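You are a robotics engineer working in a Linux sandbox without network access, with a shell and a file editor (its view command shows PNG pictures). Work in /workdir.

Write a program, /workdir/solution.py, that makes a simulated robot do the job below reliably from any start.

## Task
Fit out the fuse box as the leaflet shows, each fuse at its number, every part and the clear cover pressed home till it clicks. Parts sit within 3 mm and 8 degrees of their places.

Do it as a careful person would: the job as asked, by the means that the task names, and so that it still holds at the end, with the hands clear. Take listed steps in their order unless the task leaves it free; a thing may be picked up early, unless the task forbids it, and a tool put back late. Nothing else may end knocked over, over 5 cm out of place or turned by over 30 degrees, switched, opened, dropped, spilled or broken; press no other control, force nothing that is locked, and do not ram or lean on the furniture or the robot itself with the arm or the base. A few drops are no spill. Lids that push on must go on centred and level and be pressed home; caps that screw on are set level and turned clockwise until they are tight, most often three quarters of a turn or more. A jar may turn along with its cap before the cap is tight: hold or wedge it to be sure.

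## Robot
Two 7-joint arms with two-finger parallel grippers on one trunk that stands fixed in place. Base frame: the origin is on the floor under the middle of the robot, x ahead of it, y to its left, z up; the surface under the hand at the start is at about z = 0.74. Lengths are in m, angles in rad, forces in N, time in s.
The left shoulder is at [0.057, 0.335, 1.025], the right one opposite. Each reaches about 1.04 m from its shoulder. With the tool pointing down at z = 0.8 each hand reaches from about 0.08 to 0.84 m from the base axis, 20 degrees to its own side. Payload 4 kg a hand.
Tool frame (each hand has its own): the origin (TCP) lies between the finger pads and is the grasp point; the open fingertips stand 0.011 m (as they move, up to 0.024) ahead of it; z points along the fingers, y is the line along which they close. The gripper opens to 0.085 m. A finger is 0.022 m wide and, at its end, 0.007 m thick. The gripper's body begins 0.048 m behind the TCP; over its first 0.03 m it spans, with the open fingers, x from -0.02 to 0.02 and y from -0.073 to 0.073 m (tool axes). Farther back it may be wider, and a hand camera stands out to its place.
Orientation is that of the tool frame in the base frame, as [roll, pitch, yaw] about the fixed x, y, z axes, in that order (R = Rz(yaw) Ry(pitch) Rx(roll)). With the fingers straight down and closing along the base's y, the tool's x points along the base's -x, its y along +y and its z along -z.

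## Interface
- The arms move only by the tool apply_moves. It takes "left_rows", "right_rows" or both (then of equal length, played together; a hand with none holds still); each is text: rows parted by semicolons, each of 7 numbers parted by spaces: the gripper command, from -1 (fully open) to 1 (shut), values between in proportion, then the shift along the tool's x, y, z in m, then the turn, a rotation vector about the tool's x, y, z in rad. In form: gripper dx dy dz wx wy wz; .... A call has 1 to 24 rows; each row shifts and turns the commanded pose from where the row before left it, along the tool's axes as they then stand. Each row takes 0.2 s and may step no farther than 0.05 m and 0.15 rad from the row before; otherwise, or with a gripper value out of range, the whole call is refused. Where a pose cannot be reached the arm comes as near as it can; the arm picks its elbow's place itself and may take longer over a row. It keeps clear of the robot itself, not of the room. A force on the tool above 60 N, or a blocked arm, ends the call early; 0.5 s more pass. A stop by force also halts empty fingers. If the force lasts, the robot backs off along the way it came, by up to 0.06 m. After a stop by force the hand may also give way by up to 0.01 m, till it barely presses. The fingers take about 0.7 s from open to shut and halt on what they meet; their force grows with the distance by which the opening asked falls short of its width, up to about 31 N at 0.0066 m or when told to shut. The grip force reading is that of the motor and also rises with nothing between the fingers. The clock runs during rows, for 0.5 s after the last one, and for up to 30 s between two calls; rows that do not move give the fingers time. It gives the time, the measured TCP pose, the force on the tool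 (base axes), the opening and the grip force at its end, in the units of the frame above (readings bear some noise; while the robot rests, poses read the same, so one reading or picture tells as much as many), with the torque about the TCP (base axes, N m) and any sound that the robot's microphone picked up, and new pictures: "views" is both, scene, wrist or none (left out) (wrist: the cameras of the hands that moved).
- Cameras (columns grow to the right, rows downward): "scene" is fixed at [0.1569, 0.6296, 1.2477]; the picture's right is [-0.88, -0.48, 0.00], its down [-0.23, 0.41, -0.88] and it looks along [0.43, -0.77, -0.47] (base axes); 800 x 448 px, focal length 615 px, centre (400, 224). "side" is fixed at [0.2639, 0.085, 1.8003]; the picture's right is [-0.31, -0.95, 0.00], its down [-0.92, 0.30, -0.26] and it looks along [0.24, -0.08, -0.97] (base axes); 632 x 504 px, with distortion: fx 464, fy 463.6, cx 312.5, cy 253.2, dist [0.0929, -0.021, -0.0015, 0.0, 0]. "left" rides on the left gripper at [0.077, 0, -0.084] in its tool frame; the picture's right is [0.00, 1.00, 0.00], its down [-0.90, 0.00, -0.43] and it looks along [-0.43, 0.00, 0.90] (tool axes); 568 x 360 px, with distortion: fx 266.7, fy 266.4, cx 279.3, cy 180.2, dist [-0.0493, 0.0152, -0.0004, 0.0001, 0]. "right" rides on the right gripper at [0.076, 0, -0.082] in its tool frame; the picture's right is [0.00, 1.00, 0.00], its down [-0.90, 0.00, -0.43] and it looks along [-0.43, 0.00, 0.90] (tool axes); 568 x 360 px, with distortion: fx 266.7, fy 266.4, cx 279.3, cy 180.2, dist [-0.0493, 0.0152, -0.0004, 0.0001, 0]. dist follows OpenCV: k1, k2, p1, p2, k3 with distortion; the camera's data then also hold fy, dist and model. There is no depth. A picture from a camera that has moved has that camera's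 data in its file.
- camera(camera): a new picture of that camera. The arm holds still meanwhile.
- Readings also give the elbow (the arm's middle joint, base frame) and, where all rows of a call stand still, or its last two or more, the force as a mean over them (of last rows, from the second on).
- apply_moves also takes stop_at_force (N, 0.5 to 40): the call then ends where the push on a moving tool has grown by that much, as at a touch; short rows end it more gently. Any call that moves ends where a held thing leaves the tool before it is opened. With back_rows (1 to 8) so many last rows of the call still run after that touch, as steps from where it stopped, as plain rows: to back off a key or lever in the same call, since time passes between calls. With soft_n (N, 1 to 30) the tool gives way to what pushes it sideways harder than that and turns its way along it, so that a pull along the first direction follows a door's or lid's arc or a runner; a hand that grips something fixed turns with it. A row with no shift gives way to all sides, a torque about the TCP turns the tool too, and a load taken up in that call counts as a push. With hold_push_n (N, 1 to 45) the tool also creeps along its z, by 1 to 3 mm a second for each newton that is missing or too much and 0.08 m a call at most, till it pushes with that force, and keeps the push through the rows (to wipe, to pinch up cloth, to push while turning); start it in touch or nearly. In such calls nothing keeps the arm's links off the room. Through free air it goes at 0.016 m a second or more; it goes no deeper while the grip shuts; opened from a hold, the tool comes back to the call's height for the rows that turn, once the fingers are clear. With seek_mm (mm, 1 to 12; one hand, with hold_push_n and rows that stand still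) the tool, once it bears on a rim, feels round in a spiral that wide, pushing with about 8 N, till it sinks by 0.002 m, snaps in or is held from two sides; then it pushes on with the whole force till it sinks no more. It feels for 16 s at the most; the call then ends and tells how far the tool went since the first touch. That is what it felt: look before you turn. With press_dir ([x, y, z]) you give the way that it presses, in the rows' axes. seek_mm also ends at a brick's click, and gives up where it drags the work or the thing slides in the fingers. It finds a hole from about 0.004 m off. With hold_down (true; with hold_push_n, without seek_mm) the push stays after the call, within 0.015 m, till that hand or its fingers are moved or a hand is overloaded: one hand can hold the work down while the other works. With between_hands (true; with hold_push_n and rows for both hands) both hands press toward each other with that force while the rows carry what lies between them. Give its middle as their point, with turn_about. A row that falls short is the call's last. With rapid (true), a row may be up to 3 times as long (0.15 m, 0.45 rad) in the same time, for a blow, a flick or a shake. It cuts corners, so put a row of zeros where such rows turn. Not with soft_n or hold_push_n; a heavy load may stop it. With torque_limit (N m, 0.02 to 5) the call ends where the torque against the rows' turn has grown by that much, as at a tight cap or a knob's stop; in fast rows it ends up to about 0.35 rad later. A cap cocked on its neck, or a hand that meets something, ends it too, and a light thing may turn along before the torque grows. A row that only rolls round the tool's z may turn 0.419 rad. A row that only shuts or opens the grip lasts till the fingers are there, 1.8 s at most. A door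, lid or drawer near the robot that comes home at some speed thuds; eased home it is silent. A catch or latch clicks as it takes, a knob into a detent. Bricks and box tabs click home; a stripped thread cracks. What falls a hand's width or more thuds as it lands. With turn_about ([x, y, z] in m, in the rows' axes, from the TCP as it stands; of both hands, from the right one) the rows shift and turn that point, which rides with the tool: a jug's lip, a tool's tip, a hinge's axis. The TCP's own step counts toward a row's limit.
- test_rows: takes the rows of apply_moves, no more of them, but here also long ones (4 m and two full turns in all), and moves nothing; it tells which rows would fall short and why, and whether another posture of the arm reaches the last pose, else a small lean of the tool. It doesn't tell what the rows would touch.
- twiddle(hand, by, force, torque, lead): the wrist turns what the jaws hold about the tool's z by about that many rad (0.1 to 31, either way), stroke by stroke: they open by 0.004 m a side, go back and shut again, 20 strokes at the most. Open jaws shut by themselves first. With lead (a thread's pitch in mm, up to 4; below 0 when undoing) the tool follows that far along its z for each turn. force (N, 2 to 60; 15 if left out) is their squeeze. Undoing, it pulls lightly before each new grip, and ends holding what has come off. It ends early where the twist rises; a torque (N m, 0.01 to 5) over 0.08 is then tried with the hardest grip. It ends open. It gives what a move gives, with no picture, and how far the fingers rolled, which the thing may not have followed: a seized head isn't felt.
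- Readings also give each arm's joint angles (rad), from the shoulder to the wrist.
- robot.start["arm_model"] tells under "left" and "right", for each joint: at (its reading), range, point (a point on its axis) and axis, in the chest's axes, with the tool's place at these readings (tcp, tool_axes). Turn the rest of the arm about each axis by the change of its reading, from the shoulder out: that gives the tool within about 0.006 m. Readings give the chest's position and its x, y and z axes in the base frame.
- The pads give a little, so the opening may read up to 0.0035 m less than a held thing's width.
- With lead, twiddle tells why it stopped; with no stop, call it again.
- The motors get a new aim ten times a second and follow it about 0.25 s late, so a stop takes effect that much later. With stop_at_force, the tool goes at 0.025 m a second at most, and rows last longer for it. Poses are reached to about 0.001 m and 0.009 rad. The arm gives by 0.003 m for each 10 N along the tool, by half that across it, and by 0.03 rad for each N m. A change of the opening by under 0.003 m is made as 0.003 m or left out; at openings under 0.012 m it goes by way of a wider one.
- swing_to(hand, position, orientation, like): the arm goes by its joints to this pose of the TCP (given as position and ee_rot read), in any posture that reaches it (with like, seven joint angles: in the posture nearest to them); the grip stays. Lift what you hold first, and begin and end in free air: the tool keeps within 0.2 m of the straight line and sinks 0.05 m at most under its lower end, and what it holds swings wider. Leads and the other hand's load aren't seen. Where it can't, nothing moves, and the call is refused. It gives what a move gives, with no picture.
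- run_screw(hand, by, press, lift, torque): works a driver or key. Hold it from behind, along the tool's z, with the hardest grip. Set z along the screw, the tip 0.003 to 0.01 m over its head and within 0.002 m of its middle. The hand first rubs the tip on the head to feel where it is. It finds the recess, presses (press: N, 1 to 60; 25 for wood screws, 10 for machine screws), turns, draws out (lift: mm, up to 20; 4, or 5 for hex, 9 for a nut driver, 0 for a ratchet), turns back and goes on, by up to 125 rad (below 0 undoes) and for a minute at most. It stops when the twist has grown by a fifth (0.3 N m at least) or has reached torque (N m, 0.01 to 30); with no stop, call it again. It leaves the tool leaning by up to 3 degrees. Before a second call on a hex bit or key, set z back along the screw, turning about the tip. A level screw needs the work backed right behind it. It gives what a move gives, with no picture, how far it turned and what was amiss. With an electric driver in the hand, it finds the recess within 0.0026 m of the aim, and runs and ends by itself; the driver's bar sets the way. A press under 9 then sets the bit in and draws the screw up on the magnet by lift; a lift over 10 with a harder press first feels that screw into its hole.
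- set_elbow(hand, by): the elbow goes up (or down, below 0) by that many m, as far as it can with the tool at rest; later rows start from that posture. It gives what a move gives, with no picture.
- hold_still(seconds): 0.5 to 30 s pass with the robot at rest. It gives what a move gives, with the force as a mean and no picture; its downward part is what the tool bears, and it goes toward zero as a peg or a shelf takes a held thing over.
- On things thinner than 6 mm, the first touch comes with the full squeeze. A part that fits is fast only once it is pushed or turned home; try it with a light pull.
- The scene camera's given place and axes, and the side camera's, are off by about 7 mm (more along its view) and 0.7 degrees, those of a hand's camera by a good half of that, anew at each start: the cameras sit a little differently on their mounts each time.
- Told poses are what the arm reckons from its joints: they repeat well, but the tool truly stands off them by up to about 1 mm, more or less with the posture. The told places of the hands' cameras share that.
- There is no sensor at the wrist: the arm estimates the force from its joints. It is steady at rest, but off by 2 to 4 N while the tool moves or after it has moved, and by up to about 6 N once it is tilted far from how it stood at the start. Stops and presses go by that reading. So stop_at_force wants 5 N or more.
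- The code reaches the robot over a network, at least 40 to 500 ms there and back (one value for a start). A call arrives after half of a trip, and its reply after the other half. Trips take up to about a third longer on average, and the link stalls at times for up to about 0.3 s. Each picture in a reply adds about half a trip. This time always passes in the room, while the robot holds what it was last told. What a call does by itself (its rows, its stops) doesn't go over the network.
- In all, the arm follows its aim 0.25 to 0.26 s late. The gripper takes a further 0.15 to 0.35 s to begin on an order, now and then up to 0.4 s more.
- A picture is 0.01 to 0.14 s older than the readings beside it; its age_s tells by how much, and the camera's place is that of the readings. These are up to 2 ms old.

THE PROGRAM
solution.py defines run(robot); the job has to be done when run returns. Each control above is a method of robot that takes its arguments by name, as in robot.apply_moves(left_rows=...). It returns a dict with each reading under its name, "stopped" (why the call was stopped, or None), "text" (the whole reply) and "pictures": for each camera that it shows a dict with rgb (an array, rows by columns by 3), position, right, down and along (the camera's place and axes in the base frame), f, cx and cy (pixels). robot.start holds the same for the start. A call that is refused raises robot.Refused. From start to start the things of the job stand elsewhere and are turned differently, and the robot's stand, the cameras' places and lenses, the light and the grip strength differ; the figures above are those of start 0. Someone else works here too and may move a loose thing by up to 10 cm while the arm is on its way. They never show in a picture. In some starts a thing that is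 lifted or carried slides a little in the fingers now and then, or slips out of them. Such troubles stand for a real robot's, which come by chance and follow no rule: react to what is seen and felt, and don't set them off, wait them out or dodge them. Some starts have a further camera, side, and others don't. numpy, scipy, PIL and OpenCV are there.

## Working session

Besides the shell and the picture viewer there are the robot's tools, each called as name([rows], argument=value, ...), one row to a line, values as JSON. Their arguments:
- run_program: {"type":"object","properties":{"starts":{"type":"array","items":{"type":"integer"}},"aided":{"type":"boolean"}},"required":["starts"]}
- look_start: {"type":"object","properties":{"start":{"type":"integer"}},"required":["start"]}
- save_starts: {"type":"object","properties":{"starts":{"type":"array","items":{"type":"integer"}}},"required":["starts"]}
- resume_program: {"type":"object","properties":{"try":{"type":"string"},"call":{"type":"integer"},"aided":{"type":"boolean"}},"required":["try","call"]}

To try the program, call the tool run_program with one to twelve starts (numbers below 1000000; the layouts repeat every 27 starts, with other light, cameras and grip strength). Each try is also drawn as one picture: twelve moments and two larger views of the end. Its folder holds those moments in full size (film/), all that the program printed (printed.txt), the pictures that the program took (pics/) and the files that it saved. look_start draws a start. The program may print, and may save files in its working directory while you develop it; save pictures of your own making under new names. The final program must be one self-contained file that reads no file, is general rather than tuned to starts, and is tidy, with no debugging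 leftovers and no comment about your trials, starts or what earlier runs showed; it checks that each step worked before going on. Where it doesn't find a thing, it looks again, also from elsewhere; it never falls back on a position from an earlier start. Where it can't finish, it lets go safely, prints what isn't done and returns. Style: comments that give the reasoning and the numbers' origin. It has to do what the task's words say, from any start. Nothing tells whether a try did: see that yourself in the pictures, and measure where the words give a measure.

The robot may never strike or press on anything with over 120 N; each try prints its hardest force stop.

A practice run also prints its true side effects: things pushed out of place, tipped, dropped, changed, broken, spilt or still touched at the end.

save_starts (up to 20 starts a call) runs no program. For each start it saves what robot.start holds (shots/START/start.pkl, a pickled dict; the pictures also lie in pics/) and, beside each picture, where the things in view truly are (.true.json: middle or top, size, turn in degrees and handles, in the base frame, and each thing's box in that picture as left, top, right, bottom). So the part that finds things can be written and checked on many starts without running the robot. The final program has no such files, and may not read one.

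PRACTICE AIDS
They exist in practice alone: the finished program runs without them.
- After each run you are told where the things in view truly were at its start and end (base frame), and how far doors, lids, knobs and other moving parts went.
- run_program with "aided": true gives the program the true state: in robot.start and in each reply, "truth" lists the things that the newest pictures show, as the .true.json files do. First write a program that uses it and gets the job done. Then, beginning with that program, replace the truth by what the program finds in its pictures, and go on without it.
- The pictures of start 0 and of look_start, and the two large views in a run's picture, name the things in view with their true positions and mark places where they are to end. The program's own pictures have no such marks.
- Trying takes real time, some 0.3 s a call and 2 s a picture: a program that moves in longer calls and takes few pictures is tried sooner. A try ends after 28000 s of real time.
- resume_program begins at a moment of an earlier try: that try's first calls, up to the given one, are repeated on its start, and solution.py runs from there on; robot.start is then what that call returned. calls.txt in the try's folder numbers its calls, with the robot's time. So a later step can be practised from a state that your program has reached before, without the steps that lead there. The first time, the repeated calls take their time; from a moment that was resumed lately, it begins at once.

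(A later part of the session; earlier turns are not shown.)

```bash
cd /workdir; cat src/e_parts.py src/f_bench.py
```

```text
# ---------------------------------------------------------------- the parts

class Kind:
    """A kind of part, with sizes in mm as measured in close pictures. Its frame has the origin in
    the middle of the body, x along the width, y through the thickness and z away from the pins."""

    def __init__(self, name, colours, size, pins, grip, force):
        self.name, self.colours = name, colours
        self.size = np.array(size) * MM
        self.width, self.thickness, self.height = self.size
        self.body = Shape(np.eye(4), self.size / 2)
        pins = Shape.spans(*pins).moved(frame(-Z * self.height / 2)) if pins else Shape()
        self.shape = self.body + pins
        self.looks = [(self.body, colours, 0), (pins, METAL, 0)]      # what a camera sees: shape, colours, how much higher
        self.pin_length = -self.shape.corners()[:, 2].min() - self.height / 2
        self.radius = np.linalg.norm(self.shape.corners(), axis=1).max()
        self.grip = grip * MM       # how far above the body's foot the fingertips take it
        self.force = force          # a little more than its catch takes (N)
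        self.cloud = np.concatenate([place(pose, grid(*[np.linspace(-1, 1, 9)] * 3) * half)
                                     for pose, half in zip(self.shape.poses, self.shape.halves)])


def blades(inner, outer, length, rows=(0,)):
    return [((side * inner, side * outer), (y - 0.6, y + 0.6), (-length, 0)) for side in (-1, 1) for y in rows]


FUSES = {amps: Kind(f"{colour} {amps} A fuse", {colour: 1, "white": 0.4}, (19.6, 5.6, 13.3),
                    blades(1.7, 7.4, 6.7), 10.5, 14)
         for amps, colour in {30: "green", 20: "yellow", 15: "blue", 10: "red", 5: "orange", 3: "purple"}.items()}
BLACK_RELAY, WHITE_RELAY = (Kind(f"{name} relay", {name: 1, "grey": grey}, (22, 15, 25.3),
                                 blades(2.1, 8, 7.7, (-4, 4)), 18, 20)
                            for name, grey in (("black", 0.45), ("white", 0.6)))
IGNITER = Kind("igniter", {"blue": 1}, (53.3, 24, 35.5), [((-14.5, 14.5), (-6, 6), (-11.5, 0))], 20, 24)
DIODE = Kind("diode", {"brown": 1}, (18, 10.6, 17), blades(1.7, 7.2, 7), 12, 18)
FLASHER = Kind("flasher", dict(white=1, grey=1, black=0.7), (28, 28, 33), blades(1.7, 9.1, 9), 20, 18)
# Its can mirrors the wood, but for a band of 45 degrees to either side of the top. From any side that
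# band looks like a thinner can (radius times sin 45), which lies a third of the radius higher.
FLASHER.looks = [(Can.spans(((-10.5, 10.5), (-10.5, 10.5), (-11.5, 16))), FLASHER.colours, 4 * MM),
                 (Can.spans(((-14, 14), (-14, 14), (16, 16.5))), NEUTRAL | dict(wood=0.5), 0),
                 (Can.spans(((-14.5, 14.5), (-14.5, 14.5), (-16.5, -11.5))), dict(black=1, grey=0.3), 0),
                 (FLASHER.looks[1][0], METAL | dict(black=0.55, wood=0.35), 0)]
COVER = Kind("cover", dict(grey=1, white=1, blue=0.5), (31, 135, 27), [], 15, 24)      # the blue plate shows through it
COVER.looks = [(Shape.spans(((-15.5, 15.5), (-67.5, 67.5), (12, 13.5))), COVER.colours, 0)]        # its walls hardly show
KINDS = [*FUSES.values(), BLACK_RELAY, WHITE_RELAY, FLASHER, IGNITER, DIODE, COVER]
LOOKALIKES = [(BLACK_RELAY, WHITE_RELAY, FLASHER, COVER), (FUSES[15], IGNITER)]

# The ways to rest on a level top; where the pins point sideways, they point along y.
FLAT, UPRIGHT, HEAD_DOWN = frame(turn=X * np.pi / 2), np.eye(4), frame(turn=X * np.pi)
ON_EDGE = FLAT @ frame(turn=Z * np.pi / 2)
HALF_TURN = frame(turn=Z * np.pi)       # every part looks and fits the same after this
PLAUSIBLE = 0.55        # a guess that stands out less than this from what is round it is dropped
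RANDOM = np.random.default_rng(0)


def resting(kind, rest, floor):
    """The pose of a part that rests that way on the floor. On a rack, an upright one has its pins in a slot."""
    bearing = kind.body if rest is UPRIGHT and floor > TABLE + 12 * MM else kind.shape
    return shifted(rest, Z * (floor - bearing.moved(rest).corners()[:, 2].min()))


class Sight:
    """The pixels of one view round a place, as rays, and how well each suits each piece of a part."""

    def __init__(self, view, kind, middle, bench):
        pitch, reach = place(inverse(view.pose), middle)[2] / view.focal[0], 1.25 * kind.radius + 6 * MM
        stride = int(reach / pitch / 60) + 1
        columns, rows = (np.arange(max(at - reach / pitch, 0), min(at + reach / pitch, size), stride).astype(int)
                         for at, size in zip(view.pixels(middle), view.size))
        patch = np.ix_(rows, columns)
        self.eye, self.kind, self.rays = view.eye, kind, view.rays(grid(rows, columns)[:, ::-1])
        self.pixel_area = (stride * pitch) ** 2

        def depth(shape):
            return (shape.near(middle, 2 * reach) + view.fingers).depths(self.eye, self.rays).min(0)

        @functools.cache
        def shown(name):
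            """How likely each ray shows this material, and the same where no known thing could have given it."""
            share = cv2.GaussianBlur(view.shows({name: 1}), (0, 0), 0.8)[patch].ravel()
            return np.array([share, share * np.isinf(depth(bench.lookalikes(view, name)))])

        self.screen, self.suits = depth(bench.fixtures()), []
        for _, colours, _ in kind.looks:
            suit, telling = 2 * sum(shown(name) * weight for name, weight in colours.items()) - 1
            self.suits.append(np.maximum(np.minimum(suit, 0), telling))

    def covered(self, poses, picks=slice(None), grown=0.0):
        """For each piece of the part and each pose, the rays that meet this piece first."""
        rays = self.rays[picks]
        depths = np.array([shape.grown(grown).moved(shifted(poses, Z * lift)).depths(self.eye, rays)
                           .reshape(-1, len(shape.poses), len(rays)).min(1) for shape, _, lift in self.kind.looks])
        return (depths == depths.min(0)) & (depths < self.screen[picks])

    def scores(self, poses, picks=slice(None)):
        """The area that suits the part at each pose, less the area that doesn't."""
        return self.pixel_area * sum(hit @ suit[picks] for hit, suit in zip(self.covered(poses, picks), self.suits))

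    def ranks(self, poses):
        """Like scores, but quicker: only a sample of the rays on which the poses differ is cast."""
        hits = self.covered(poses[:6])
        picks = np.flatnonzero((hits != hits[:, :1]).any((0, 1)))
        return max(1, len(picks) / 400) * self.scores(poses, RANDOM.permutation(np.r_[picks, 0])[:400])

    def contrast(self, pose):
        """The area of the body that is in sight, and how much better its colour suits there than
        in a band round it (1 at best)."""
        inside = self.covered(pose)[0, 0]
        near, far = (self.covered(pose, grown=by * MM).any((0, 1)) for by in (2, 5))
        inner, outer = (self.suits[0][zone].sum() / max(zone.sum(), 1) for zone in (inside, far & ~near))
        return inside.sum() * self.pixel_area, (inner - outer) / 2


def polish(sights, pose, axes, spread, rounds, fault=lambda poses: 0):
    """Improves a pose by the cross-entropy method: random steps (mm and degrees, in the given axes,
    about the part's middle), of which the best set the next round's middle and spread."""
    pivot = frame(pose[:3, 3], turn_of(axes))

    def stepped(steps):
        return pivot @ frame(steps[..., :3], steps[..., 3:]) @ inverse(pivot) @ pose

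    mean, scatter = np.zeros(6), np.diag((spread * np.repeat([MM, DEG], 3)) ** 2)
    for _ in range(rounds):
        steps = RANDOM.multivariate_normal(np.zeros(6), scatter, 24, method="eigh", check_valid="ignore")
        steps = np.stack([steps, -steps], 1).reshape(-1, 6)
        poses = stepped(mean + steps)
        best = steps[np.argsort(fault(poses) - sum(sight.ranks(poses) for sight in sights))[:10]]
        mean, scatter = mean + best.mean(0), 0.3 * scatter + 0.7 * best.T @ best / len(best)
    return stepped(mean)


class Part:
    """A loose part near a place, with the pose that suits the three best views of it."""

    def __init__(self, kind, middle, views, bench, careful=False):
        self.kind, self.inspected = kind, careful
        self.views = sorted((view for view in views if view.faces(middle)), key=lambda view: view.rating(middle))[:3]
        sights = [Sight(view, kind, middle, bench) for view in self.views]
        fixtures = bench.fixtures().near(middle, 3 * kind.radius)

        def scores(poses):
            return sum(sight.scores(poses) for sight in sights)

        def merit(fit):
            # Nearly all parts lie flat, so another way of resting has to suit a twentieth better.
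            return scores(fit[0])[0] * (1 if fit[2] is FLAT else 0.95)

        floor = 1 - fixtures.depths(np.r_[middle[:2], 1], -Z[None]).min(initial=1 - TABLE)
        floors = {floor, bench.table} if floor > TABLE + 5 * MM else {floor}
        rests = [UPRIGHT] if kind is COVER else [FLAT, UPRIGHT, HEAD_DOWN] + [ON_EDGE] * (kind is not FLASHER)
        headings = frame(np.r_[middle[:2], 0], np.outer(np.arange(0, 180, 15) * DEG, Z))
        roll, shift, fits = 30 * (kind is FLASHER), 2 + 0.08 * kind.radius / MM, []
        for rest, floor in itertools.product(rests, floors):
            pose = resting(kind, rest, floor)
            first = headings[sum(sight.ranks(headings @ pose) for sight in sights).argmax()]
            # The body's outline hardly tells which end has the pins, so all four ways get a chance.
            for quarter in range(4 if abs(rest[2, 2]) < 0.5 else 1):
                axes = first @ frame(turn=Z * quarter * np.pi / 2)
                spread = [shift, shift, 0, 0, roll * (rest is FLAT), 8]
                fits.append((polish(sights, axes @ pose, axes, spread, 4), rest is FLAT, rest))
        likely = sorted(fits, key=merit)[-4:]
        fits = [(polish(sights, pose, level_axes(pose), [0.8, 0.8, 0, 0, roll * flat / 2, 2], 8), flat, rest)
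                for pose, flat, rest in likely[-2:]]
        self.pose, _, self.rest = max(fits, key=merit)
        self.crowded = kind.shape.gaps(self.pose, (RACKS + HARDWARE).moved(bench.box))[0] < 3 * MM
        if self.crowded and len(sights) > 1 and careful:
            # It may lean on what it touches. It can neither sink into that nor float above it.
            slotless = (TABLE_TOP + HARDWARE).moved(bench.box).near(middle, 3 * kind.radius)

            def fault(poses):
                sunk = -np.minimum(kind.body.gaps(poses, fixtures), kind.shape.gaps(poses, slotless))
                afloat = kind.shape.gaps(poses, fixtures)
                return len(sights) * kind.radius * (1.5 * np.maximum(sunk - MM, 0) + 0.7 * np.maximum(afloat - MM, 0))

            poses = np.array([polish(sights, shifted(pose, 3 * MM * Z), np.eye(4), [2, 2, 2.5, 18, 18, 8], 16, fault)
                              for pose, _, _ in likely + fits])
            worth = scores(poses) - fault(poses)
            if worth.max() > 1.03 * (scores(self.pose) - fault(self.pose))[0]:
                self.pose, self.rest = poses[worth.argmax()], None
        if kind is FLASHER and careful:
            self.find_roll(sights)
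        self.score = scores(self.pose)[0] / len(sights)
        self.area, self.quality = self.standing_out(sights)

    def find_roll(self, sights):
        """Turns the flasher about its axis till its blades fit. Each view may be shifted a little by itself."""
        shifts = frame(grid(*[(-0.7 * MM, 0, 0.7 * MM)] * 2, [0]))
        foot = place(self.pose, -Z * self.kind.height / 2)
        for rolls in (np.arange(-90, 90, 10), np.arange(-12, 13, 2)):
            poses, total = self.pose @ frame(turn=np.outer(rolls * DEG, Z)), 0
            for sight in sights:
                picks = np.linalg.norm(np.cross(unit(sight.rays), foot - sight.eye), axis=1) < 15 * MM
                if picks.any():
                    total = total + np.max([sight.scores(shift @ poses, picks) for shift in shifts], 0)
            self.pose = poses[np.convolve(np.pad(total, 1, "edge"), (1, 2, 1), "valid").argmax()]

    def standing_out(self, sights):
        areas, contrasts = np.transpose([sight.contrast(self.pose) for sight in sights])
        return areas.max(), areas @ contrasts / max(areas.sum(), 1e-9)

    def track(self, view, bench):
        """Trims the pose to a new close view. Gives whether the part lies as was thought."""
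        sight, before = Sight(view, self.kind, self.middle, bench), self.pose
        self.pose = polish([sight], before, np.eye(4), [1.5, 1.5, 0, 0, 0, 3], 10)
        distance, angle = apart(before, self.pose)
        if distance > 6 * MM or angle > 12 * DEG or self.standing_out([sight])[1] < 0.45:
            return False
        if self.inspected or self.kind is COVER:
            return True
        # Seen from afar, the wrong side may have been taken for the one with the pins.
        turned = frame(self.middle, np.outer((1, 2, 3), Z * np.pi / 2)) @ shifted(self.pose, -self.middle)
        rivals = np.array([polish([sight], pose, np.eye(4), [1.5, 1.5, 0, 0, 0, 1], 4) for pose in turned])
        sights = [sight] + [Sight(earlier, self.kind, self.middle, bench) for earlier in self.views]
        own, *others = sum(sight.scores(np.r_[[self.pose], rivals]) for sight in sights)
        return own > 0.98 * max(others)

    def doubt(self):
        """Notes that its pose is not to be relied on till it has been looked at closely again."""
        self.rest, self.inspected = None, False

    @property
    def lies_free(self):
        """Whether it rests on the open table in its usual way."""
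        return self.rest is (UPRIGHT if self.kind is COVER else FLAT) and not self.crowded

    @property
    def needs_a_look(self):
        """Whether the pose, or the kind, may be wrong. A plainly seen part stands out by 0.8 or more."""
        return not self.inspected and (not self.lies_free or self.kind is FLASHER or self.quality < 0.75)

    @property
    def middle(self):
        return self.pose[:3, 3]

    def shape(self):
        return self.kind.shape.moved(self.pose)

    def overlaps(self, other):
        return self.kind.body.gaps(self.pose, other.shape())[0] < -3 * MM


def has_shifted(view, kind, pose):
    """Whether a fuse that is held upright has slid or turned in the fingers. Down the picture its side
    and its top are two bands on the table; their bounds tell its place, and their widths its turn."""
    across, up = view.tool[:3, 1], pose[:3, 2]
    near = np.cross(up, across)
    near *= np.sign(near @ (view.eye - pose[:3, 3]))
    slides, turns = grid(np.arange(-8, 8, 0.1) * MM, np.arange(-30, 18) * DEG).T
    poses = frame(pose[:3, 3] + np.outer(slides, up), np.outer(turns, np.cross(near, up)))
    edges = np.array([near * y * kind.thickness / 2 + up * z * kind.height / 2 for y, z in ((1, -1), (1, 1), (-1, 1))])
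    bounds = view.pixels(edges @ poses[:, :3, :3].transpose(0, 2, 1) + poses[:, None, :3, 3])[..., 1]
    rows = np.arange(bounds.min() - 2, bounds.max() + 2, 0.1)
    columns = view.pixels(pose[:3, 3] + np.outer(np.linspace(-0.4, 0.4, 17) * kind.width, across))[:, 0]
    tones = np.median(np.log(view.colours(np.stack(np.meshgrid(columns, rows), -1)) + 15), 1)
    tones -= 0.6 * tones.mean(1, keepdims=True)     # hue counts for more than brightness
    sums = np.cumsum(np.r_[[np.zeros(3)], tones - tones.mean(0)], 0)
    bounds = np.pad(np.searchsorted(rows, bounds), ((0, 0), (1, 1)), constant_values=(0, len(rows)))
    best = ((np.diff(sums[bounds], axis=1) ** 2).sum(-1) / np.maximum(np.diff(bounds), 1)).sum(1).argmax()
    # Blur widens the bright top, so that a fuse that sits true reads as -1.8 +- 0.9 mm and -9 +- 1.5 degrees.
    return abs(slides[best] + 1.8 * MM) > 4 * MM or abs(turns[best] + 9 * DEG) > 4.5 * DEG


def level_axes(pose):
    """Level axes whose y points the way of the part's pins or, if it stands, of its own y."""
    way = -pose[:3, 2] if abs(pose[2, 2]) < 0.9 else pose[:3, 1]
    return frame(turn=Z * np.arctan2(-way[0], way[1]))


# ---------------------------------------------------------------- the bench

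LEAFLET_WIDTH, LEAFLET_HEIGHT, LEAFLET_LEAN = 0.424, 0.30, 25 * DEG
# The leaflet's steps in order: what goes in, the middle of its socket's top, and how far above
# that the part's foot is when it is home (mm).
STEPS = [*zip((BLACK_RELAY, WHITE_RELAY, WHITE_RELAY, BLACK_RELAY), RELAY_SOCKETS, [-4.4] * 4),
         (FLASHER, FLASHER_SLOT, 0.7), (IGNITER, IGNITER_SOCKET, 2), (DIODE, DIODE_SLOT, 2),
         *zip((FUSES[amps] for amps in (30, 15, 10, 5, 20, 10, 3, 15)), FUSE_SLOTS, [0.7] * 8),
         (COVER, (0, 0, 0), -6.5)]


class Step:
    """A step of the leaflet: what goes in, and the pose at which that is home."""

    def __init__(self, kind, home):
        self.kind, self.home = kind, home
        self.done, self.attempts = False, 0


class Bench:
    """All that is known of the table: the box with what is in it, the leaflet and the loose parts."""

    def __init__(self, box):
        self.box, self.table = box, box[2, 3] - BOX_HEIGHT
        self.leaflet, self.loose = Shape(), []
        self.steps = [Step(kind, box @ frame(np.array(socket) * MM + Z * (foot * MM + kind.height / 2)))
                      for kind, socket, foot in STEPS]

    @property
    def seated(self):
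        return [step for step in self.steps if step.done]

    @property
    def unseated(self):
        """The kind of each part that is still to go in."""
        return [step.kind for step in self.steps if not step.done]

    def tick(self, step):
        step.done = True
        self.loose = [part for part in self.loose if part.kind in self.unseated]

    def furniture(self):
        """All that stays in place on the table."""
        parts = (step.kind.body.moved(step.home) for step in self.seated)
        return sum(parts, (HARDWARE + RACKS).moved(self.box)) + self.leaflet

    def fixtures(self):
        return self.furniture() + TABLE_TOP.moved(self.box)

    def clutter(self, but=None):
        return sum((part.shape() for part in self.loose if part is not but), Shape())

    def lookalikes(self, view, colour):
        """The known things that may show this colour."""
        known = [(shape.moved(self.box), colours) for shape, colours in BOX_LOOKS]
        known += [(step.kind.body.moved(step.home), step.kind.colours | NEUTRAL) for step in self.seated]
        return sum((shape for shape, colours in known if colour in colours), view.fingers + self.leaflet).grown(1.2 * MM)

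    def find_leaflet(self, views):
        """Finds its lower edge: the longest straight line behind the box where wood gives way to paper."""
        xs, ys = np.arange(self.box[0, 3] + 0.125, 1.05, 2 * MM), np.arange(-0.7, 0.7, 4 * MM)
        points = []
        for view in views:
            wood, paper = (view.plan(view.shows(names), frame(Z * TABLE), xs, ys) > 0.5
                           for names in (dict(wood=1), dict(white=1, grey=1)))
            rows, columns = np.nonzero(wood[:-4] & paper[2:-2] & paper[4:])
            edge = np.c_[xs[rows + 1], ys[columns], np.full(len(rows), TABLE)]
            points.append(edge[view.sees(edge)])
        points, lines = np.concatenate(points), []
        for yaw in np.arange(-30, 30, 0.5) * DEG:
            local = place(frame(turn=-Z * yaw), points)
            counts, bounds = np.histogram(local[:, 0], np.arange(0.3, 1.4, 4 * MM))
            lines.append((counts.max(), yaw, local[np.abs(local[:, 0] - bounds[counts.argmax()] - 2 * MM) < 4 * MM]))
        count, yaw, line = max(lines, key=lambda entry: entry[0])
        if count < 50:
            return False
        # Of the points on that line, those of the leaflet are the most that its width can span.
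        along = np.sort(line[:, 1])
        ends = np.searchsorted(along, along + LEAFLET_WIDTH + 4 * MM)
        first = (ends - np.arange(len(along))).argmax()
        a, b = along[first], along[ends[first] - 1]
        foot = frame(turn=Z * yaw) @ frame((np.median(line[:, 0]), (a + b) / 2, TABLE))
        half = max(LEAFLET_WIDTH - (b - a) / 2, LEAFLET_WIDTH / 2) + 3 * MM
        # It stands like a tent, so all that is behind its face counts as solid.
        face = foot @ frame(turn=Y * LEAFLET_LEAN) @ frame((0.11, 0, LEAFLET_HEIGHT / 2))
        self.leaflet = Shape(face, (0.11, half, LEAFLET_HEIGHT / 2))
        return True

    def blobs(self, view, wanted):
        """The kind and place of each patch in the view that has a kind's colour, about its size
        and, but for the wanted kind, wood round it."""
        pitch = 2 * MM
        xs, ys = (np.arange(-0.3, 0.3, pitch) + at for at in view.eye[:2])
        points = np.stack(np.meshgrid(xs, ys, TABLE, indexing="ij"), -1)[:, :, 0]
        spots = np.float32(view.pixels(points))
        inside = ((spots > 1) & (spots < view.size - 2)).all(-1)
        plans = {name: cv2.remap(view.shows({name: 1}), spots, None, cv2.INTER_LINEAR) * inside for name in MATERIALS}
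        wood = plans.pop("wood")
        for name, plan in plans.items():
            shown = plan > 0.05
            plan[shown] *= ~self.lookalikes(view, name).grown(MM).hides(points[shown], view.eye)
        for kind in dict.fromkeys(self.unseated):
            colour = sum(plans[name] * weight for name, weight in kind.colours.items())
            core = np.ones((int(kind.size.min() * 0.45 / pitch) + 1,) * 2)
            _, labels, stats, centres = cv2.connectedComponentsWithStats(
                cv2.morphologyEx(np.uint8(colour > 0.42), cv2.MORPH_OPEN, core))
            faces = np.prod(kind.size) / kind.size
            areas = stats[:, cv2.CC_STAT_AREA] * pitch ** 2
            least = faces.max() if kind is COVER or kind is FLASHER else faces.min()
            for label in np.flatnonzero((0.35 * least < areas) & (areas < 2 * faces.sum())):
                patch = labels == label
                near, far = (cv2.dilate(np.uint8(patch), np.ones((size, size))) for size in (5, 15))
                on_wood = kind is wanted or wood[far > near].mean() > 0.2
                if colour[patch].mean() - 2 * colour[far > near].mean() < 0.45 or not on_wood:
                    continue
                column, row = centres[label]
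                ray = np.array([[xs[0] + row * pitch, ys[0] + column * pitch, TABLE]]) - view.eye
                raised = self.fixtures().moved(frame(Z * max(kind.size.min() / 2, 5 * MM)))
                middle = view.eye + ray[0] * raised.depths(view.eye, ray).min(initial=1)
                if view.faces(middle) and TABLE_AREA.moved(self.box).near(middle, 0).poses.size:
                    yield kind, middle

    def notice(self, views, but=None, wanted=None):
        """Brings the list of loose parts up to date with these views. A wanted kind may also claim
        what has passed for another kind so far; a close look has to settle that."""
        for part in [part for part in self.loose if part is not but]:
            sights = [Sight(view, part.kind, part.middle, self) for view in views if view.faces(part.middle)]
            area, quality = part.standing_out(sights) if sights else (0, 1)
            if area > 0.6 * part.area and quality < 0.4:
                self.loose.remove(part)

        def claims(kind):
            return [part for part in self.loose if kind is not wanted or part.kind is kind or part.inspected]

        found = []
        blobs = [(view, kind, middle) for view in views for kind, middle in self.blobs(view, wanted)]
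        for view, kind, middle in sorted(blobs, key=lambda blob: blob[0].rating(blob[2])):
            known = claims(kind) + [part for part in found if part.kind is kind and part.quality > PLAUSIBLE]
            if not any(part.shape().near(middle, 4 * MM).poses.size or part.shape().hides(middle[None], view.eye)[0]
                       for part in known):
                found.append(Part(kind, middle, views, self))
        # Where two guesses claim one patch, the one that explains more of it wins.
        for part in sorted(found, key=lambda part: -part.score):
            if part.quality > PLAUSIBLE and not any(map(part.overlaps, claims(part.kind))):
                if any(map(part.overlaps, self.loose)):
                    part.doubt()
                self.loose.append(part)

    def settle(self, part, views):
        """Replaces a guess by what these close views show in its place. Gives that part, or None."""
        self.loose.remove(part)
        if not any(view.faces(part.middle) for view in views):
            return None
        rivals = [kind for group in LOOKALIKES if part.kind in group for kind in group if kind in self.unseated]
        kind = max(rivals, key=lambda kind: Part(kind, part.middle, views, self).score) if rivals[1:] else part.kind
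        found = Part(kind, part.middle, views, self, careful=True)
        if found.quality > PLAUSIBLE and np.linalg.norm((found.middle - part.middle)[:2]) < 1.3 * kind.radius:
            self.loose = [other for other in self.loose if not found.overlaps(other)] + [found]
        else:
            found = None
        self.notice(views, found)
        return found
```

```bash
cd /workdir; cat src/g_grips.py; cat dev.py
```

```text
# ---------------------------------------------------------------- ways to grip

# The parts lie on their sides and go in upright. The hand can lean about 60 degrees with its camera
# on top before it meets the table, so it picks at 60 and is left with 30 for putting in.
SEATING_LEAN = 30 * DEG
BACK_OFF = frame(-Z * 0.055)        # from here the grasp point is in the middle of the hand's picture
SIDE_ROOM = 6 * MM                  # between each open finger and the part


def seating_grip(kind):
    """The tool's pose in the frame of a part that is to be put in. For a part that lies with its y
    axis down, one corner of each fingertip is on the table."""
    tool = pointing_down((0, 0, 0), np.pi / 2, 0 if kind is COVER else SEATING_LEAN)
    corner = np.array([0, PAD_HALF_WIDTH if kind is COVER else kind.thickness / 2, kind.grip - kind.height / 2])
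    return shifted(tool, corner - place(tool, (-PAD_HALF_WIDTH, 0, tip_reach(kind.width))))


def ready_pose(kind, middle, axes):
    """A part's pose as seating_grip wants it, from its middle and its level axes."""
    return frame(middle) @ axes @ (UPRIGHT if kind is COVER else FLAT @ HALF_TURN)


def cant(kind, poses):
    """How far each pose is tilted from lying flat or, for the cover, from standing."""
    up = poses[..., 2, :3]
    level = up[..., 2] if kind is COVER else np.hypot(up[..., 0], up[..., 1]) if kind is FLASHER else np.abs(up[..., 1])
    return np.arccos(np.clip(level, -1, 1))


def laying_leans(kind, held):
    """(cost, lean) for the two best leans of the hand for putting down what it holds like this.
    A part that is let go within 45 degrees of flat topples flat."""
    leans = np.arange(-60, 46, 2.5)
    cants = cant(kind, frame(turn=np.outer(np.pi - leans * DEG, Y)) @ held) / DEG
    costs = np.where(cants < 45, cants / 10, 7) + np.abs(leans) / 30
    gentle = np.where(np.abs(leans) <= max(0, abs(leans[costs.argmin()]) - 20), costs, np.inf)
    return [(costs[k], leans[k] * DEG) for k in {costs.argmin(), gentle.argmin()}]


def level_pose(part):
    """The part's pose; for the flasher, which is round, the one whose x axis is level."""
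    roll = np.arctan2(-part.pose[2, 0], part.pose[2, 1]) if part.kind is FLASHER else 0
    return part.pose @ frame(turn=Z * roll)


def holds(part, hand, failed):
    """For each direction from which the hand could pinch two opposite faces of the part: the costs
    and the tool's poses for several places and depths, the part's width, and its span between the fingers."""
    kind, pose = part.kind, level_pose(part)
    cloud = place(pose, kind.cloud)
    low, high = np.sort(kind.body.moved(pose).corners()[:, 2])[[0, -1]]
    # The fingertips go down to the body's lowest point, or less far; a tall part is taken by its top 22 mm.
    asides, lifts = grid(np.array([0, -4, 4, -8, 8, -11, 11]) * MM, np.array([0.3, 1.5, 3, 5, 8, 12]) * MM).T
    levels = max(low, high - 0.022) + lifts
    # With each grip that has failed here, a firm hold counts for more against an easy way to lay the part down.
    failed = [old for old in failed if np.linalg.norm(old[:3, 3] - part.middle) < 0.05]
    care = 1 + len(failed)
    for axis, flip in itertools.product(range(3), (-1, 1)):
        across = flip * pose[:3, axis]
        along = cloud @ across
        width, faces = np.ptp(along), [cloud[side * along > (side * along).max() - 0.1 * MM] for side in (-1, 1)]
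        if abs(across[2]) > 0.72 or width > FULL_OPENING - 3 * SIDE_ROOM:
            continue
        down, upright = unit(across * across[2] - Z), frame(part.middle)
        upright[:3, :3] = np.transpose([np.cross(across, down), across, down])
        for lean in (0, -20, 20, -40, 40):
            square = upright @ frame(turn=Y * lean * DEG)
            effort = min(laying_leans(kind, inverse(square) @ pose))[0] / care + abs(lean) / 60 + (axis == 2)
            # Beside a wall or far out, the hand may have to come askew. The squeeze then turns the part.
            for skew, tilt in grid((0, -18, 18, -35, 35), (0, -12, 12)):
                tool = frame(part.middle, Z * skew * DEG) @ shifted(square, -part.middle) @ frame(turn=X * tilt * DEG)
                spans = place(inverse(tool), kind.shape.moved(pose).corners())[:, 1]
                if not hand.in_reach(tool, -0.01) or np.ptp(spans) > FULL_OPENING - 2 * SIDE_ROOM:
                    continue
                ends = spans.min() - 2 * SIDE_ROOM, spans.max() + 2 * SIDE_ROOM
                tips = place(tool, grid((-PAD_HALF_WIDTH, PAD_HALF_WIDTH), ends, [0]))
                depths = (levels - tips[:, 2].min() - asides * tool[2, 0]) / tool[2, 2]
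                # A good grip has much of each face under its pad, and evenly about the part's middle.
                shares, offset = 1, 0
                for x, _, z in (place(inverse(tool), face).T for face in faces):
                    inside = (np.abs(x - asides[:, None]) < PAD_HALF_WIDTH) & (z < depths[:, None] - 0.5 * MM)
                    shares = np.minimum(shares, inside.mean(1) * max(1, np.ptp(x) / (2 * PAD_HALF_WIDTH)))
                    offset = offset + inside @ x / np.maximum(inside.sum(1), 1) / 2
                again = sum(abs(old[:3, 1] @ tool[:3, 1]) > 0.9 and old[:3, 2] @ tool[:3, 2] > 0.96 for old in failed)
                costs = (np.interp(shares, (0.1, 0.35, 1), (9, 3.3, 0)) + np.abs(offset) / (4 * MM)
                         + effort + abs(skew) / 14 + abs(tilt) / 8 + 2 * again / care)
                tools = tool @ frame(np.c_[asides, np.full(len(asides), sum(ends) / 2), depths - tip_reach(width)])
                fit = ((shares > (0.6 if kind is FLASHER else 0.45 if axis == 2 else 0.12))
                       & hand.in_reach(tools, 3 * MM) & hand.in_reach(tools @ BACK_OFF, 3 * MM))
                if fit.any():
                    yield costs[fit], tools[fit], width, np.ptp(spans)


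def fetching_grips(part, hand, obstacles, failed):
    """(cost, tool pose, opening) of the best grips that are clear of the obstacles, cheapest first.
    Those that are like one of the failed tool poses cost more."""
    near, grips = obstacles.near(part.middle, 0.3), []
    for costs, tools, width, span in sorted(holds(part, hand, failed), key=lambda hold: hold[0].min()):
        if len(grips) == 16 and costs.min() > grips[-1][0]:
            break
        best = (np.inf,)
        # Room between the fingers and the part, room round the fingers (mm), and the cost of having so little.
        for inside, outside, narrow in ((6, 4, 0), (4.5, 2.5, 0.6), (3, 1.5, 1.6), (2, 0.5, 3.2)):
            opening = span + 2 * inside * MM
            shape = finger_shape(opening, width).grown(np.array([outside, outside, 0]) * MM) + HAND_BODY.grown(2 * MM)
            totals = np.where(shape.gaps(tools, near, MM) > 0, costs + narrow, np.inf)
            best = min(best, (totals.min(), tools[totals.argmin()], opening), key=lambda grip: grip[0])
            if best[0] < costs.min() + narrow + 0.6:
                break
        if np.isfinite(best[0]):
            grips = sorted([*grips, best], key=lambda grip: grip[0])[:16]
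    return grips
# development harness: logs every robot call to log.txt, pickles the views, keeps the tool's output short
import os
os.environ.setdefault('OMP_NUM_THREADS','1'); os.environ.setdefault('OPENBLAS_NUM_THREADS','1')
import sys,pickle,time,traceback,builtins,re
import core
from core import *
cv2.setNumThreads(1)
np.set_printoptions(suppress=True,precision=1,linewidth=200)
S=dict(n=0,F=None,clock=0,t0=time.time())
def log(*a):
    with open('log.txt','a') as f: builtins.print(*a,file=f)
def say(*a): log(f"## {S['n']} t={S['clock']:.0f} cpu={time.process_time():.0f} real={time.time()-S['t0']:.0f}",*a)
core.print=say
def where():
    return '/'.join(f.name for f in traceback.extract_stack() if f.filename.endswith('core.py') and f.name not in('run','fit_out','attempt','persist','seat','move','order','view_from','view_of','<genexpr>','arrive','reach','look'))
class Proxy:
    def __init__(s,r): s.r=r; s.start=r.start; s.Refused=r.Refused
    def __getattr__(s,name):
        def call(**k):
            S['n']+=1
            try: r=getattr(s.r,name)(**k)
            except s.r.Refused as e: log(S['n'],where(),name,'REFUSED',str(e)[:200]); raise
            F=S['F']
            if name=='test_rows':
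                if 'every row' not in r['text']: log(S['n'],where(),'no:',r['text'][:110].replace('\n','|'))
                return r
            S['clock']=r.get('clock',S['clock'])
            if S['clock']>S.get('cap',2600): raise RuntimeError('time cap')
            hn=k.get('hand') or k.get('camera') or ('left' if 'left_rows' in k else 'right'); h=getattr(F,hn)
            if name=='camera':
                B=F.bench or Bench(np.eye(4))
                pickle.dump(dict(pic=r['pictures'][hn],p=h.pose[:3,3],R=h.pose[:3,:3],w=h.opening,hand=hn,mount=h.mount.copy(),box=F.bench and F.bench.box,bias=h.bias,held=h.held,kind=h.kind and KINDS.index(h.kind),where=where(),truth=r.get('truth'),
                    seated=[(KINDS.index(s.kind),s.home) for s in B.seated],loose=[(KINDS.index(p.kind),p.pose) for p in B.loose],leaflet=(B.leaflet.poses,B.leaflet.halves)),open(f"v{S['n']:04d}.pkl",'wb'))
                t=''
                if h.kind and r.get('truth'):
                    T=r['truth']; T=T['things'] if isinstance(T,dict) else T; P=h.pose@h.held; c=place(P,-Z*h.kind.pin_length/2)
                    q=min(T,key=lambda q:np.linalg.norm(q['centre']-c),default=None)
                    if q: t=f"truth-model {(q['centre']-c)*1e3} {q['name']} yaw {q.get('yaw')} tilt {q.get('tilt')} | model yaw {np.arctan2(P[1,0],P[0,0])/DEG:.0f} tilt {np.arccos(P[2,2].clip(-1,1))/DEG:.0f}"
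                log(S['n'],where(),'look',t); return r
            opt={a:b for a,b in k.items() if a in('stop_at_force','hold_push_n')}
            heard=[l for l in r['text'].split('\n') if 'heard' in l]
            p=np.array(r[hn+'_position'])*1e3; extra=''
            if h.kind and ('insert' in where()):
                P=frame(p/1e3,Rotation.from_euler('xyz',r[hn+'_ee_rot']).as_rotvec())@h.held; extra=f"foot {place(inverse(F.bench.box)@P,-Z*h.kind.height/2)*1e3}"
            log(S['n'],f"{S['clock']:.0f}s",where(),hn[0],name if name!='apply_moves' else len(k[hn+'_rows'].split(';')),*opt.values(),p,f"w{r[hn+'_gripper_width']*1e3:.1f}",'F',np.array(r[hn+'_wrist_force']).round(),extra,*heard,(r['stopped'] or '')[8:90],
                f"{np.array(r[hn+'_joint angles'])} el {r[hn+'_elbow'][2]:.2f}" if any(f.name in('reach','untwist') for f in traceback.extract_stack()) else '')
            return r
        return call
_init=Fitter.__init__
def init(self,robot): _init(self,robot); S['F']=self
Fitter.__init__=init
RN={id(None):'free',id(FLAT):'flat',id(UPRIGHT):'up',id(HEAD_DOWN):'down',id(ON_EDGE):'edge'}
def desc(p): return f"{p.kind.name} {p.middle*1e3} {RN[id(p.rest)]} head {turn_of(level_axes(p.pose))[2]/DEG:.0f} cant {cant(p.kind,p.pose)/DEG:.0f} q {p.quality:.2f} cr {int(p.crowded)}"+(f" roll {np.arcsin(p.pose[2,0])/DEG:.0f}" if p.kind is FLASHER else '')
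_notice=Bench.notice
def notice(self,views,*a,**k):
    old=list(self.loose); _notice(self,views,*a,**k)
    for p in old:
        if p not in self.loose: log('   gone',desc(p))
    for p in self.loose:
        if p not in old: log('   new',desc(p))
Bench.notice=notice
_track=Part.track
def track(self,view,bench):
    b=self.pose; r=_track(self,view,bench); log('   track',r,desc(self),'moved',(self.middle-b[:3,3])*1e3,f'{apart(b,self.pose)[1]/DEG:.1f}'); return r
Part.track=track
_settle=Bench.settle
def settle(self,part,views):
    r=_settle(self,part,views); log('   inspected',part.kind.name,'->',r and desc(r)); return r
Bench.settle=settle
_fg=core.fetching_grips
def gdesc(part,T,o):
    l=inverse(level_pose(part))@T; a=np.abs(l[:3,1]).argmax()
    return f"axis {a} off {np.arccos(min(1,abs(l[a,1])))/DEG:.0f} lean {np.arccos(min(1,-T[2,2]))/DEG:.0f} tilt {np.arcsin(T[2,1])/DEG:.0f} open {o*1e3:.0f} tiplow {finger_shape(o).moved(T).corners()[:,2].min()*1e3:.1f} aside {place(inverse(T),part.middle)[0]*1e3:.0f}"
def fg(part,hand,*a):
    t=time.process_time(); G=_fg(part,hand,*a); S['G']=G; log('   grips',hand.name,len(G),G and f'{G[0][0]:.1f} '+gdesc(part,*G[0][1:]),f'{time.process_time()-t:.1f}s'); return G
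core.fetching_grips=fg
_appr=Fitter.approach
def appr(self,hand,part,grips):
    T=_appr(self,hand,part,grips)
    if T is not None: log('   chosen',gdesc(part,T,hand.asked),'at',(T[:3,3]+hand.bias)*1e3)
    return T
Fitter.approach=appr
_fr=Fitter.first_reached
def fr(self,hand,options):
    r=_fr(self,hand,options)
    if r is not None and hand.kind and len(options[0])==3 and hand.kind in S.get('drop',[]):
        kind=hand.kind; S['drop'].remove(kind); rng=S.setdefault('rng',np.random.default_rng(start_no()))
        a,b=options[r][:2]; foot=lambda T:place(inverse(self.bench.box)@T@hand.held,-Z*kind.height/2)
        u=rng.uniform(); goal=shifted(b,X*rng.uniform(-.03-foot(b)[0],0)*(u<.75))
        hand.move(goal); 
        if u>.9: hand.move(shifted(goal,-Z*.022))
        say('DROP',kind.name,foot(hand.pose)*1e3); at=hand.pose[:3,3]; hand.let_go(.05)
        if kind in S.get('views',[]):
            T=hand.robot.camera(camera='right')['truth']; T=T['things'] if isinstance(T,dict) else T
            T=[t for t in T if t['name'].endswith(kind.name)]
            c=min((np.array(t['centre']) for t in T),key=lambda c:np.linalg.norm(c-at),default=at)
            for yaw,lean in((-180,-25),(-270,10),(-90,-55),(0,10),(-180,10)): self.view_of(hand,c,.18,yaw,lean)
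        raise Setback('dropped on purpose',(kind,at))
    return r
Fitter.first_reached=fr
_tick=Bench.tick
def tick(self,step): _tick(self,step); say(step.kind.name,'is home')
Bench.tick=tick
def fetch_only(self,steps=None):
    if steps is not None: return []
    B=self.bench; odd=[p for p in B.loose if not p.lies_free and p.quality>.65 and p.middle[0]>.45 and p.kind is not COVER]; missing=[]
    for p in odd:
        kind=p.kind; at=p.middle.copy()
        def step():
            self.last_seen[kind]=at
            cands=[q for q in B.loose if q.kind is kind and np.linalg.norm(q.middle-at)<.09]
            if not cands: B.notice(self.survey_view(at[:2]),wanted=kind); cands=[q for q in B.loose if q.kind is kind and np.linalg.norm(q.middle-at)<.09]
            if not cands: return False
            q=min(cands,key=lambda q:np.linalg.norm(q.middle-at))
            if q.needs_a_look:
                self.inspect(q); cands=[r for r in B.loose if r.kind is kind and r.inspected and np.linalg.norm(r.middle-q.middle)<.03]
                if not cands: return False
                q=cands[0]
            d=desc(q); self.fetch(q); say('fetched',d); return True
        if not self.persist(kind.name,step): say('MISSING',kind.name)
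    return []
def start_no(): return int(os.getcwd().split('start')[-1])
def main(robot,steps=None):
    if steps is not None:
        ns=Fitter.next_step
        def next_step(self,allowed):
            for k,s in enumerate(self.bench.steps):
                if k not in steps: s.attempts=99
            return next((s for s in self.bench.steps if not s.done and s.attempts<allowed),None)
        Fitter.next_step=next_step
    try: core.run(Proxy(robot))
    except Exception: say(traceback.format_exc()); builtins.print(traceback.format_exc()[-400:])
    say('end')
def resumed(robot,run,n):
    """A Fitter in the state that the try had at its picture n."""
    import glob
    P=Proxy(robot); m=pickle.load(open('/workdir/runs/036_start0/ik.pkl','rb')); P.start=dict({'arm_model':m['model'],'chest position':m['chest']},**P.start)
    F=Fitter(P); S['n']=n
    fs=[f for f in sorted(glob.glob(f'/workdir/runs/{run}/v*.pkl')) if int(f[-8:-4])<=n]
    for h in F.hands:
        for f in fs[::-1]:
            d=pickle.load(open(f,'rb'))
            if d['hand']==h.name: h.mount=d['mount'].copy(); h.bias=d['bias']; h.read(h.reply); h.asked=h.opening; break
    d=pickle.load(open(fs[-1],'rb')); B=F.bench=Bench(d['box']); B.leaflet=Shape(*d['leaflet'])
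    for k,p in d['seated']: min((s for s in B.steps if s.kind is KINDS[k]),key=lambda s:apart(s.home,p)[0]).done=True
    for k,pose in d['loose']:
        p=Part.__new__(Part); p.kind=KINDS[k]; p.pose=pose; p.inspected=False; p.views=[]; p.quality=.8; p.area=1e-4; p.score=1e-4
        p.rest=UPRIGHT if abs(pose[2,2])>.9 else FLAT if abs(pose[2,1])>.9 or p.kind is FLASHER else None
        p.crowded=p.kind.shape.gaps(p.pose,(RACKS+HARDWARE).moved(B.box))[0]<3*MM; B.loose.append(p)
    if d['kind'] is not None:
        h=getattr(F,d['hand']); h.kind=KINDS[d['kind']]; h.held=d['held']; h.asked=0
    return F
```

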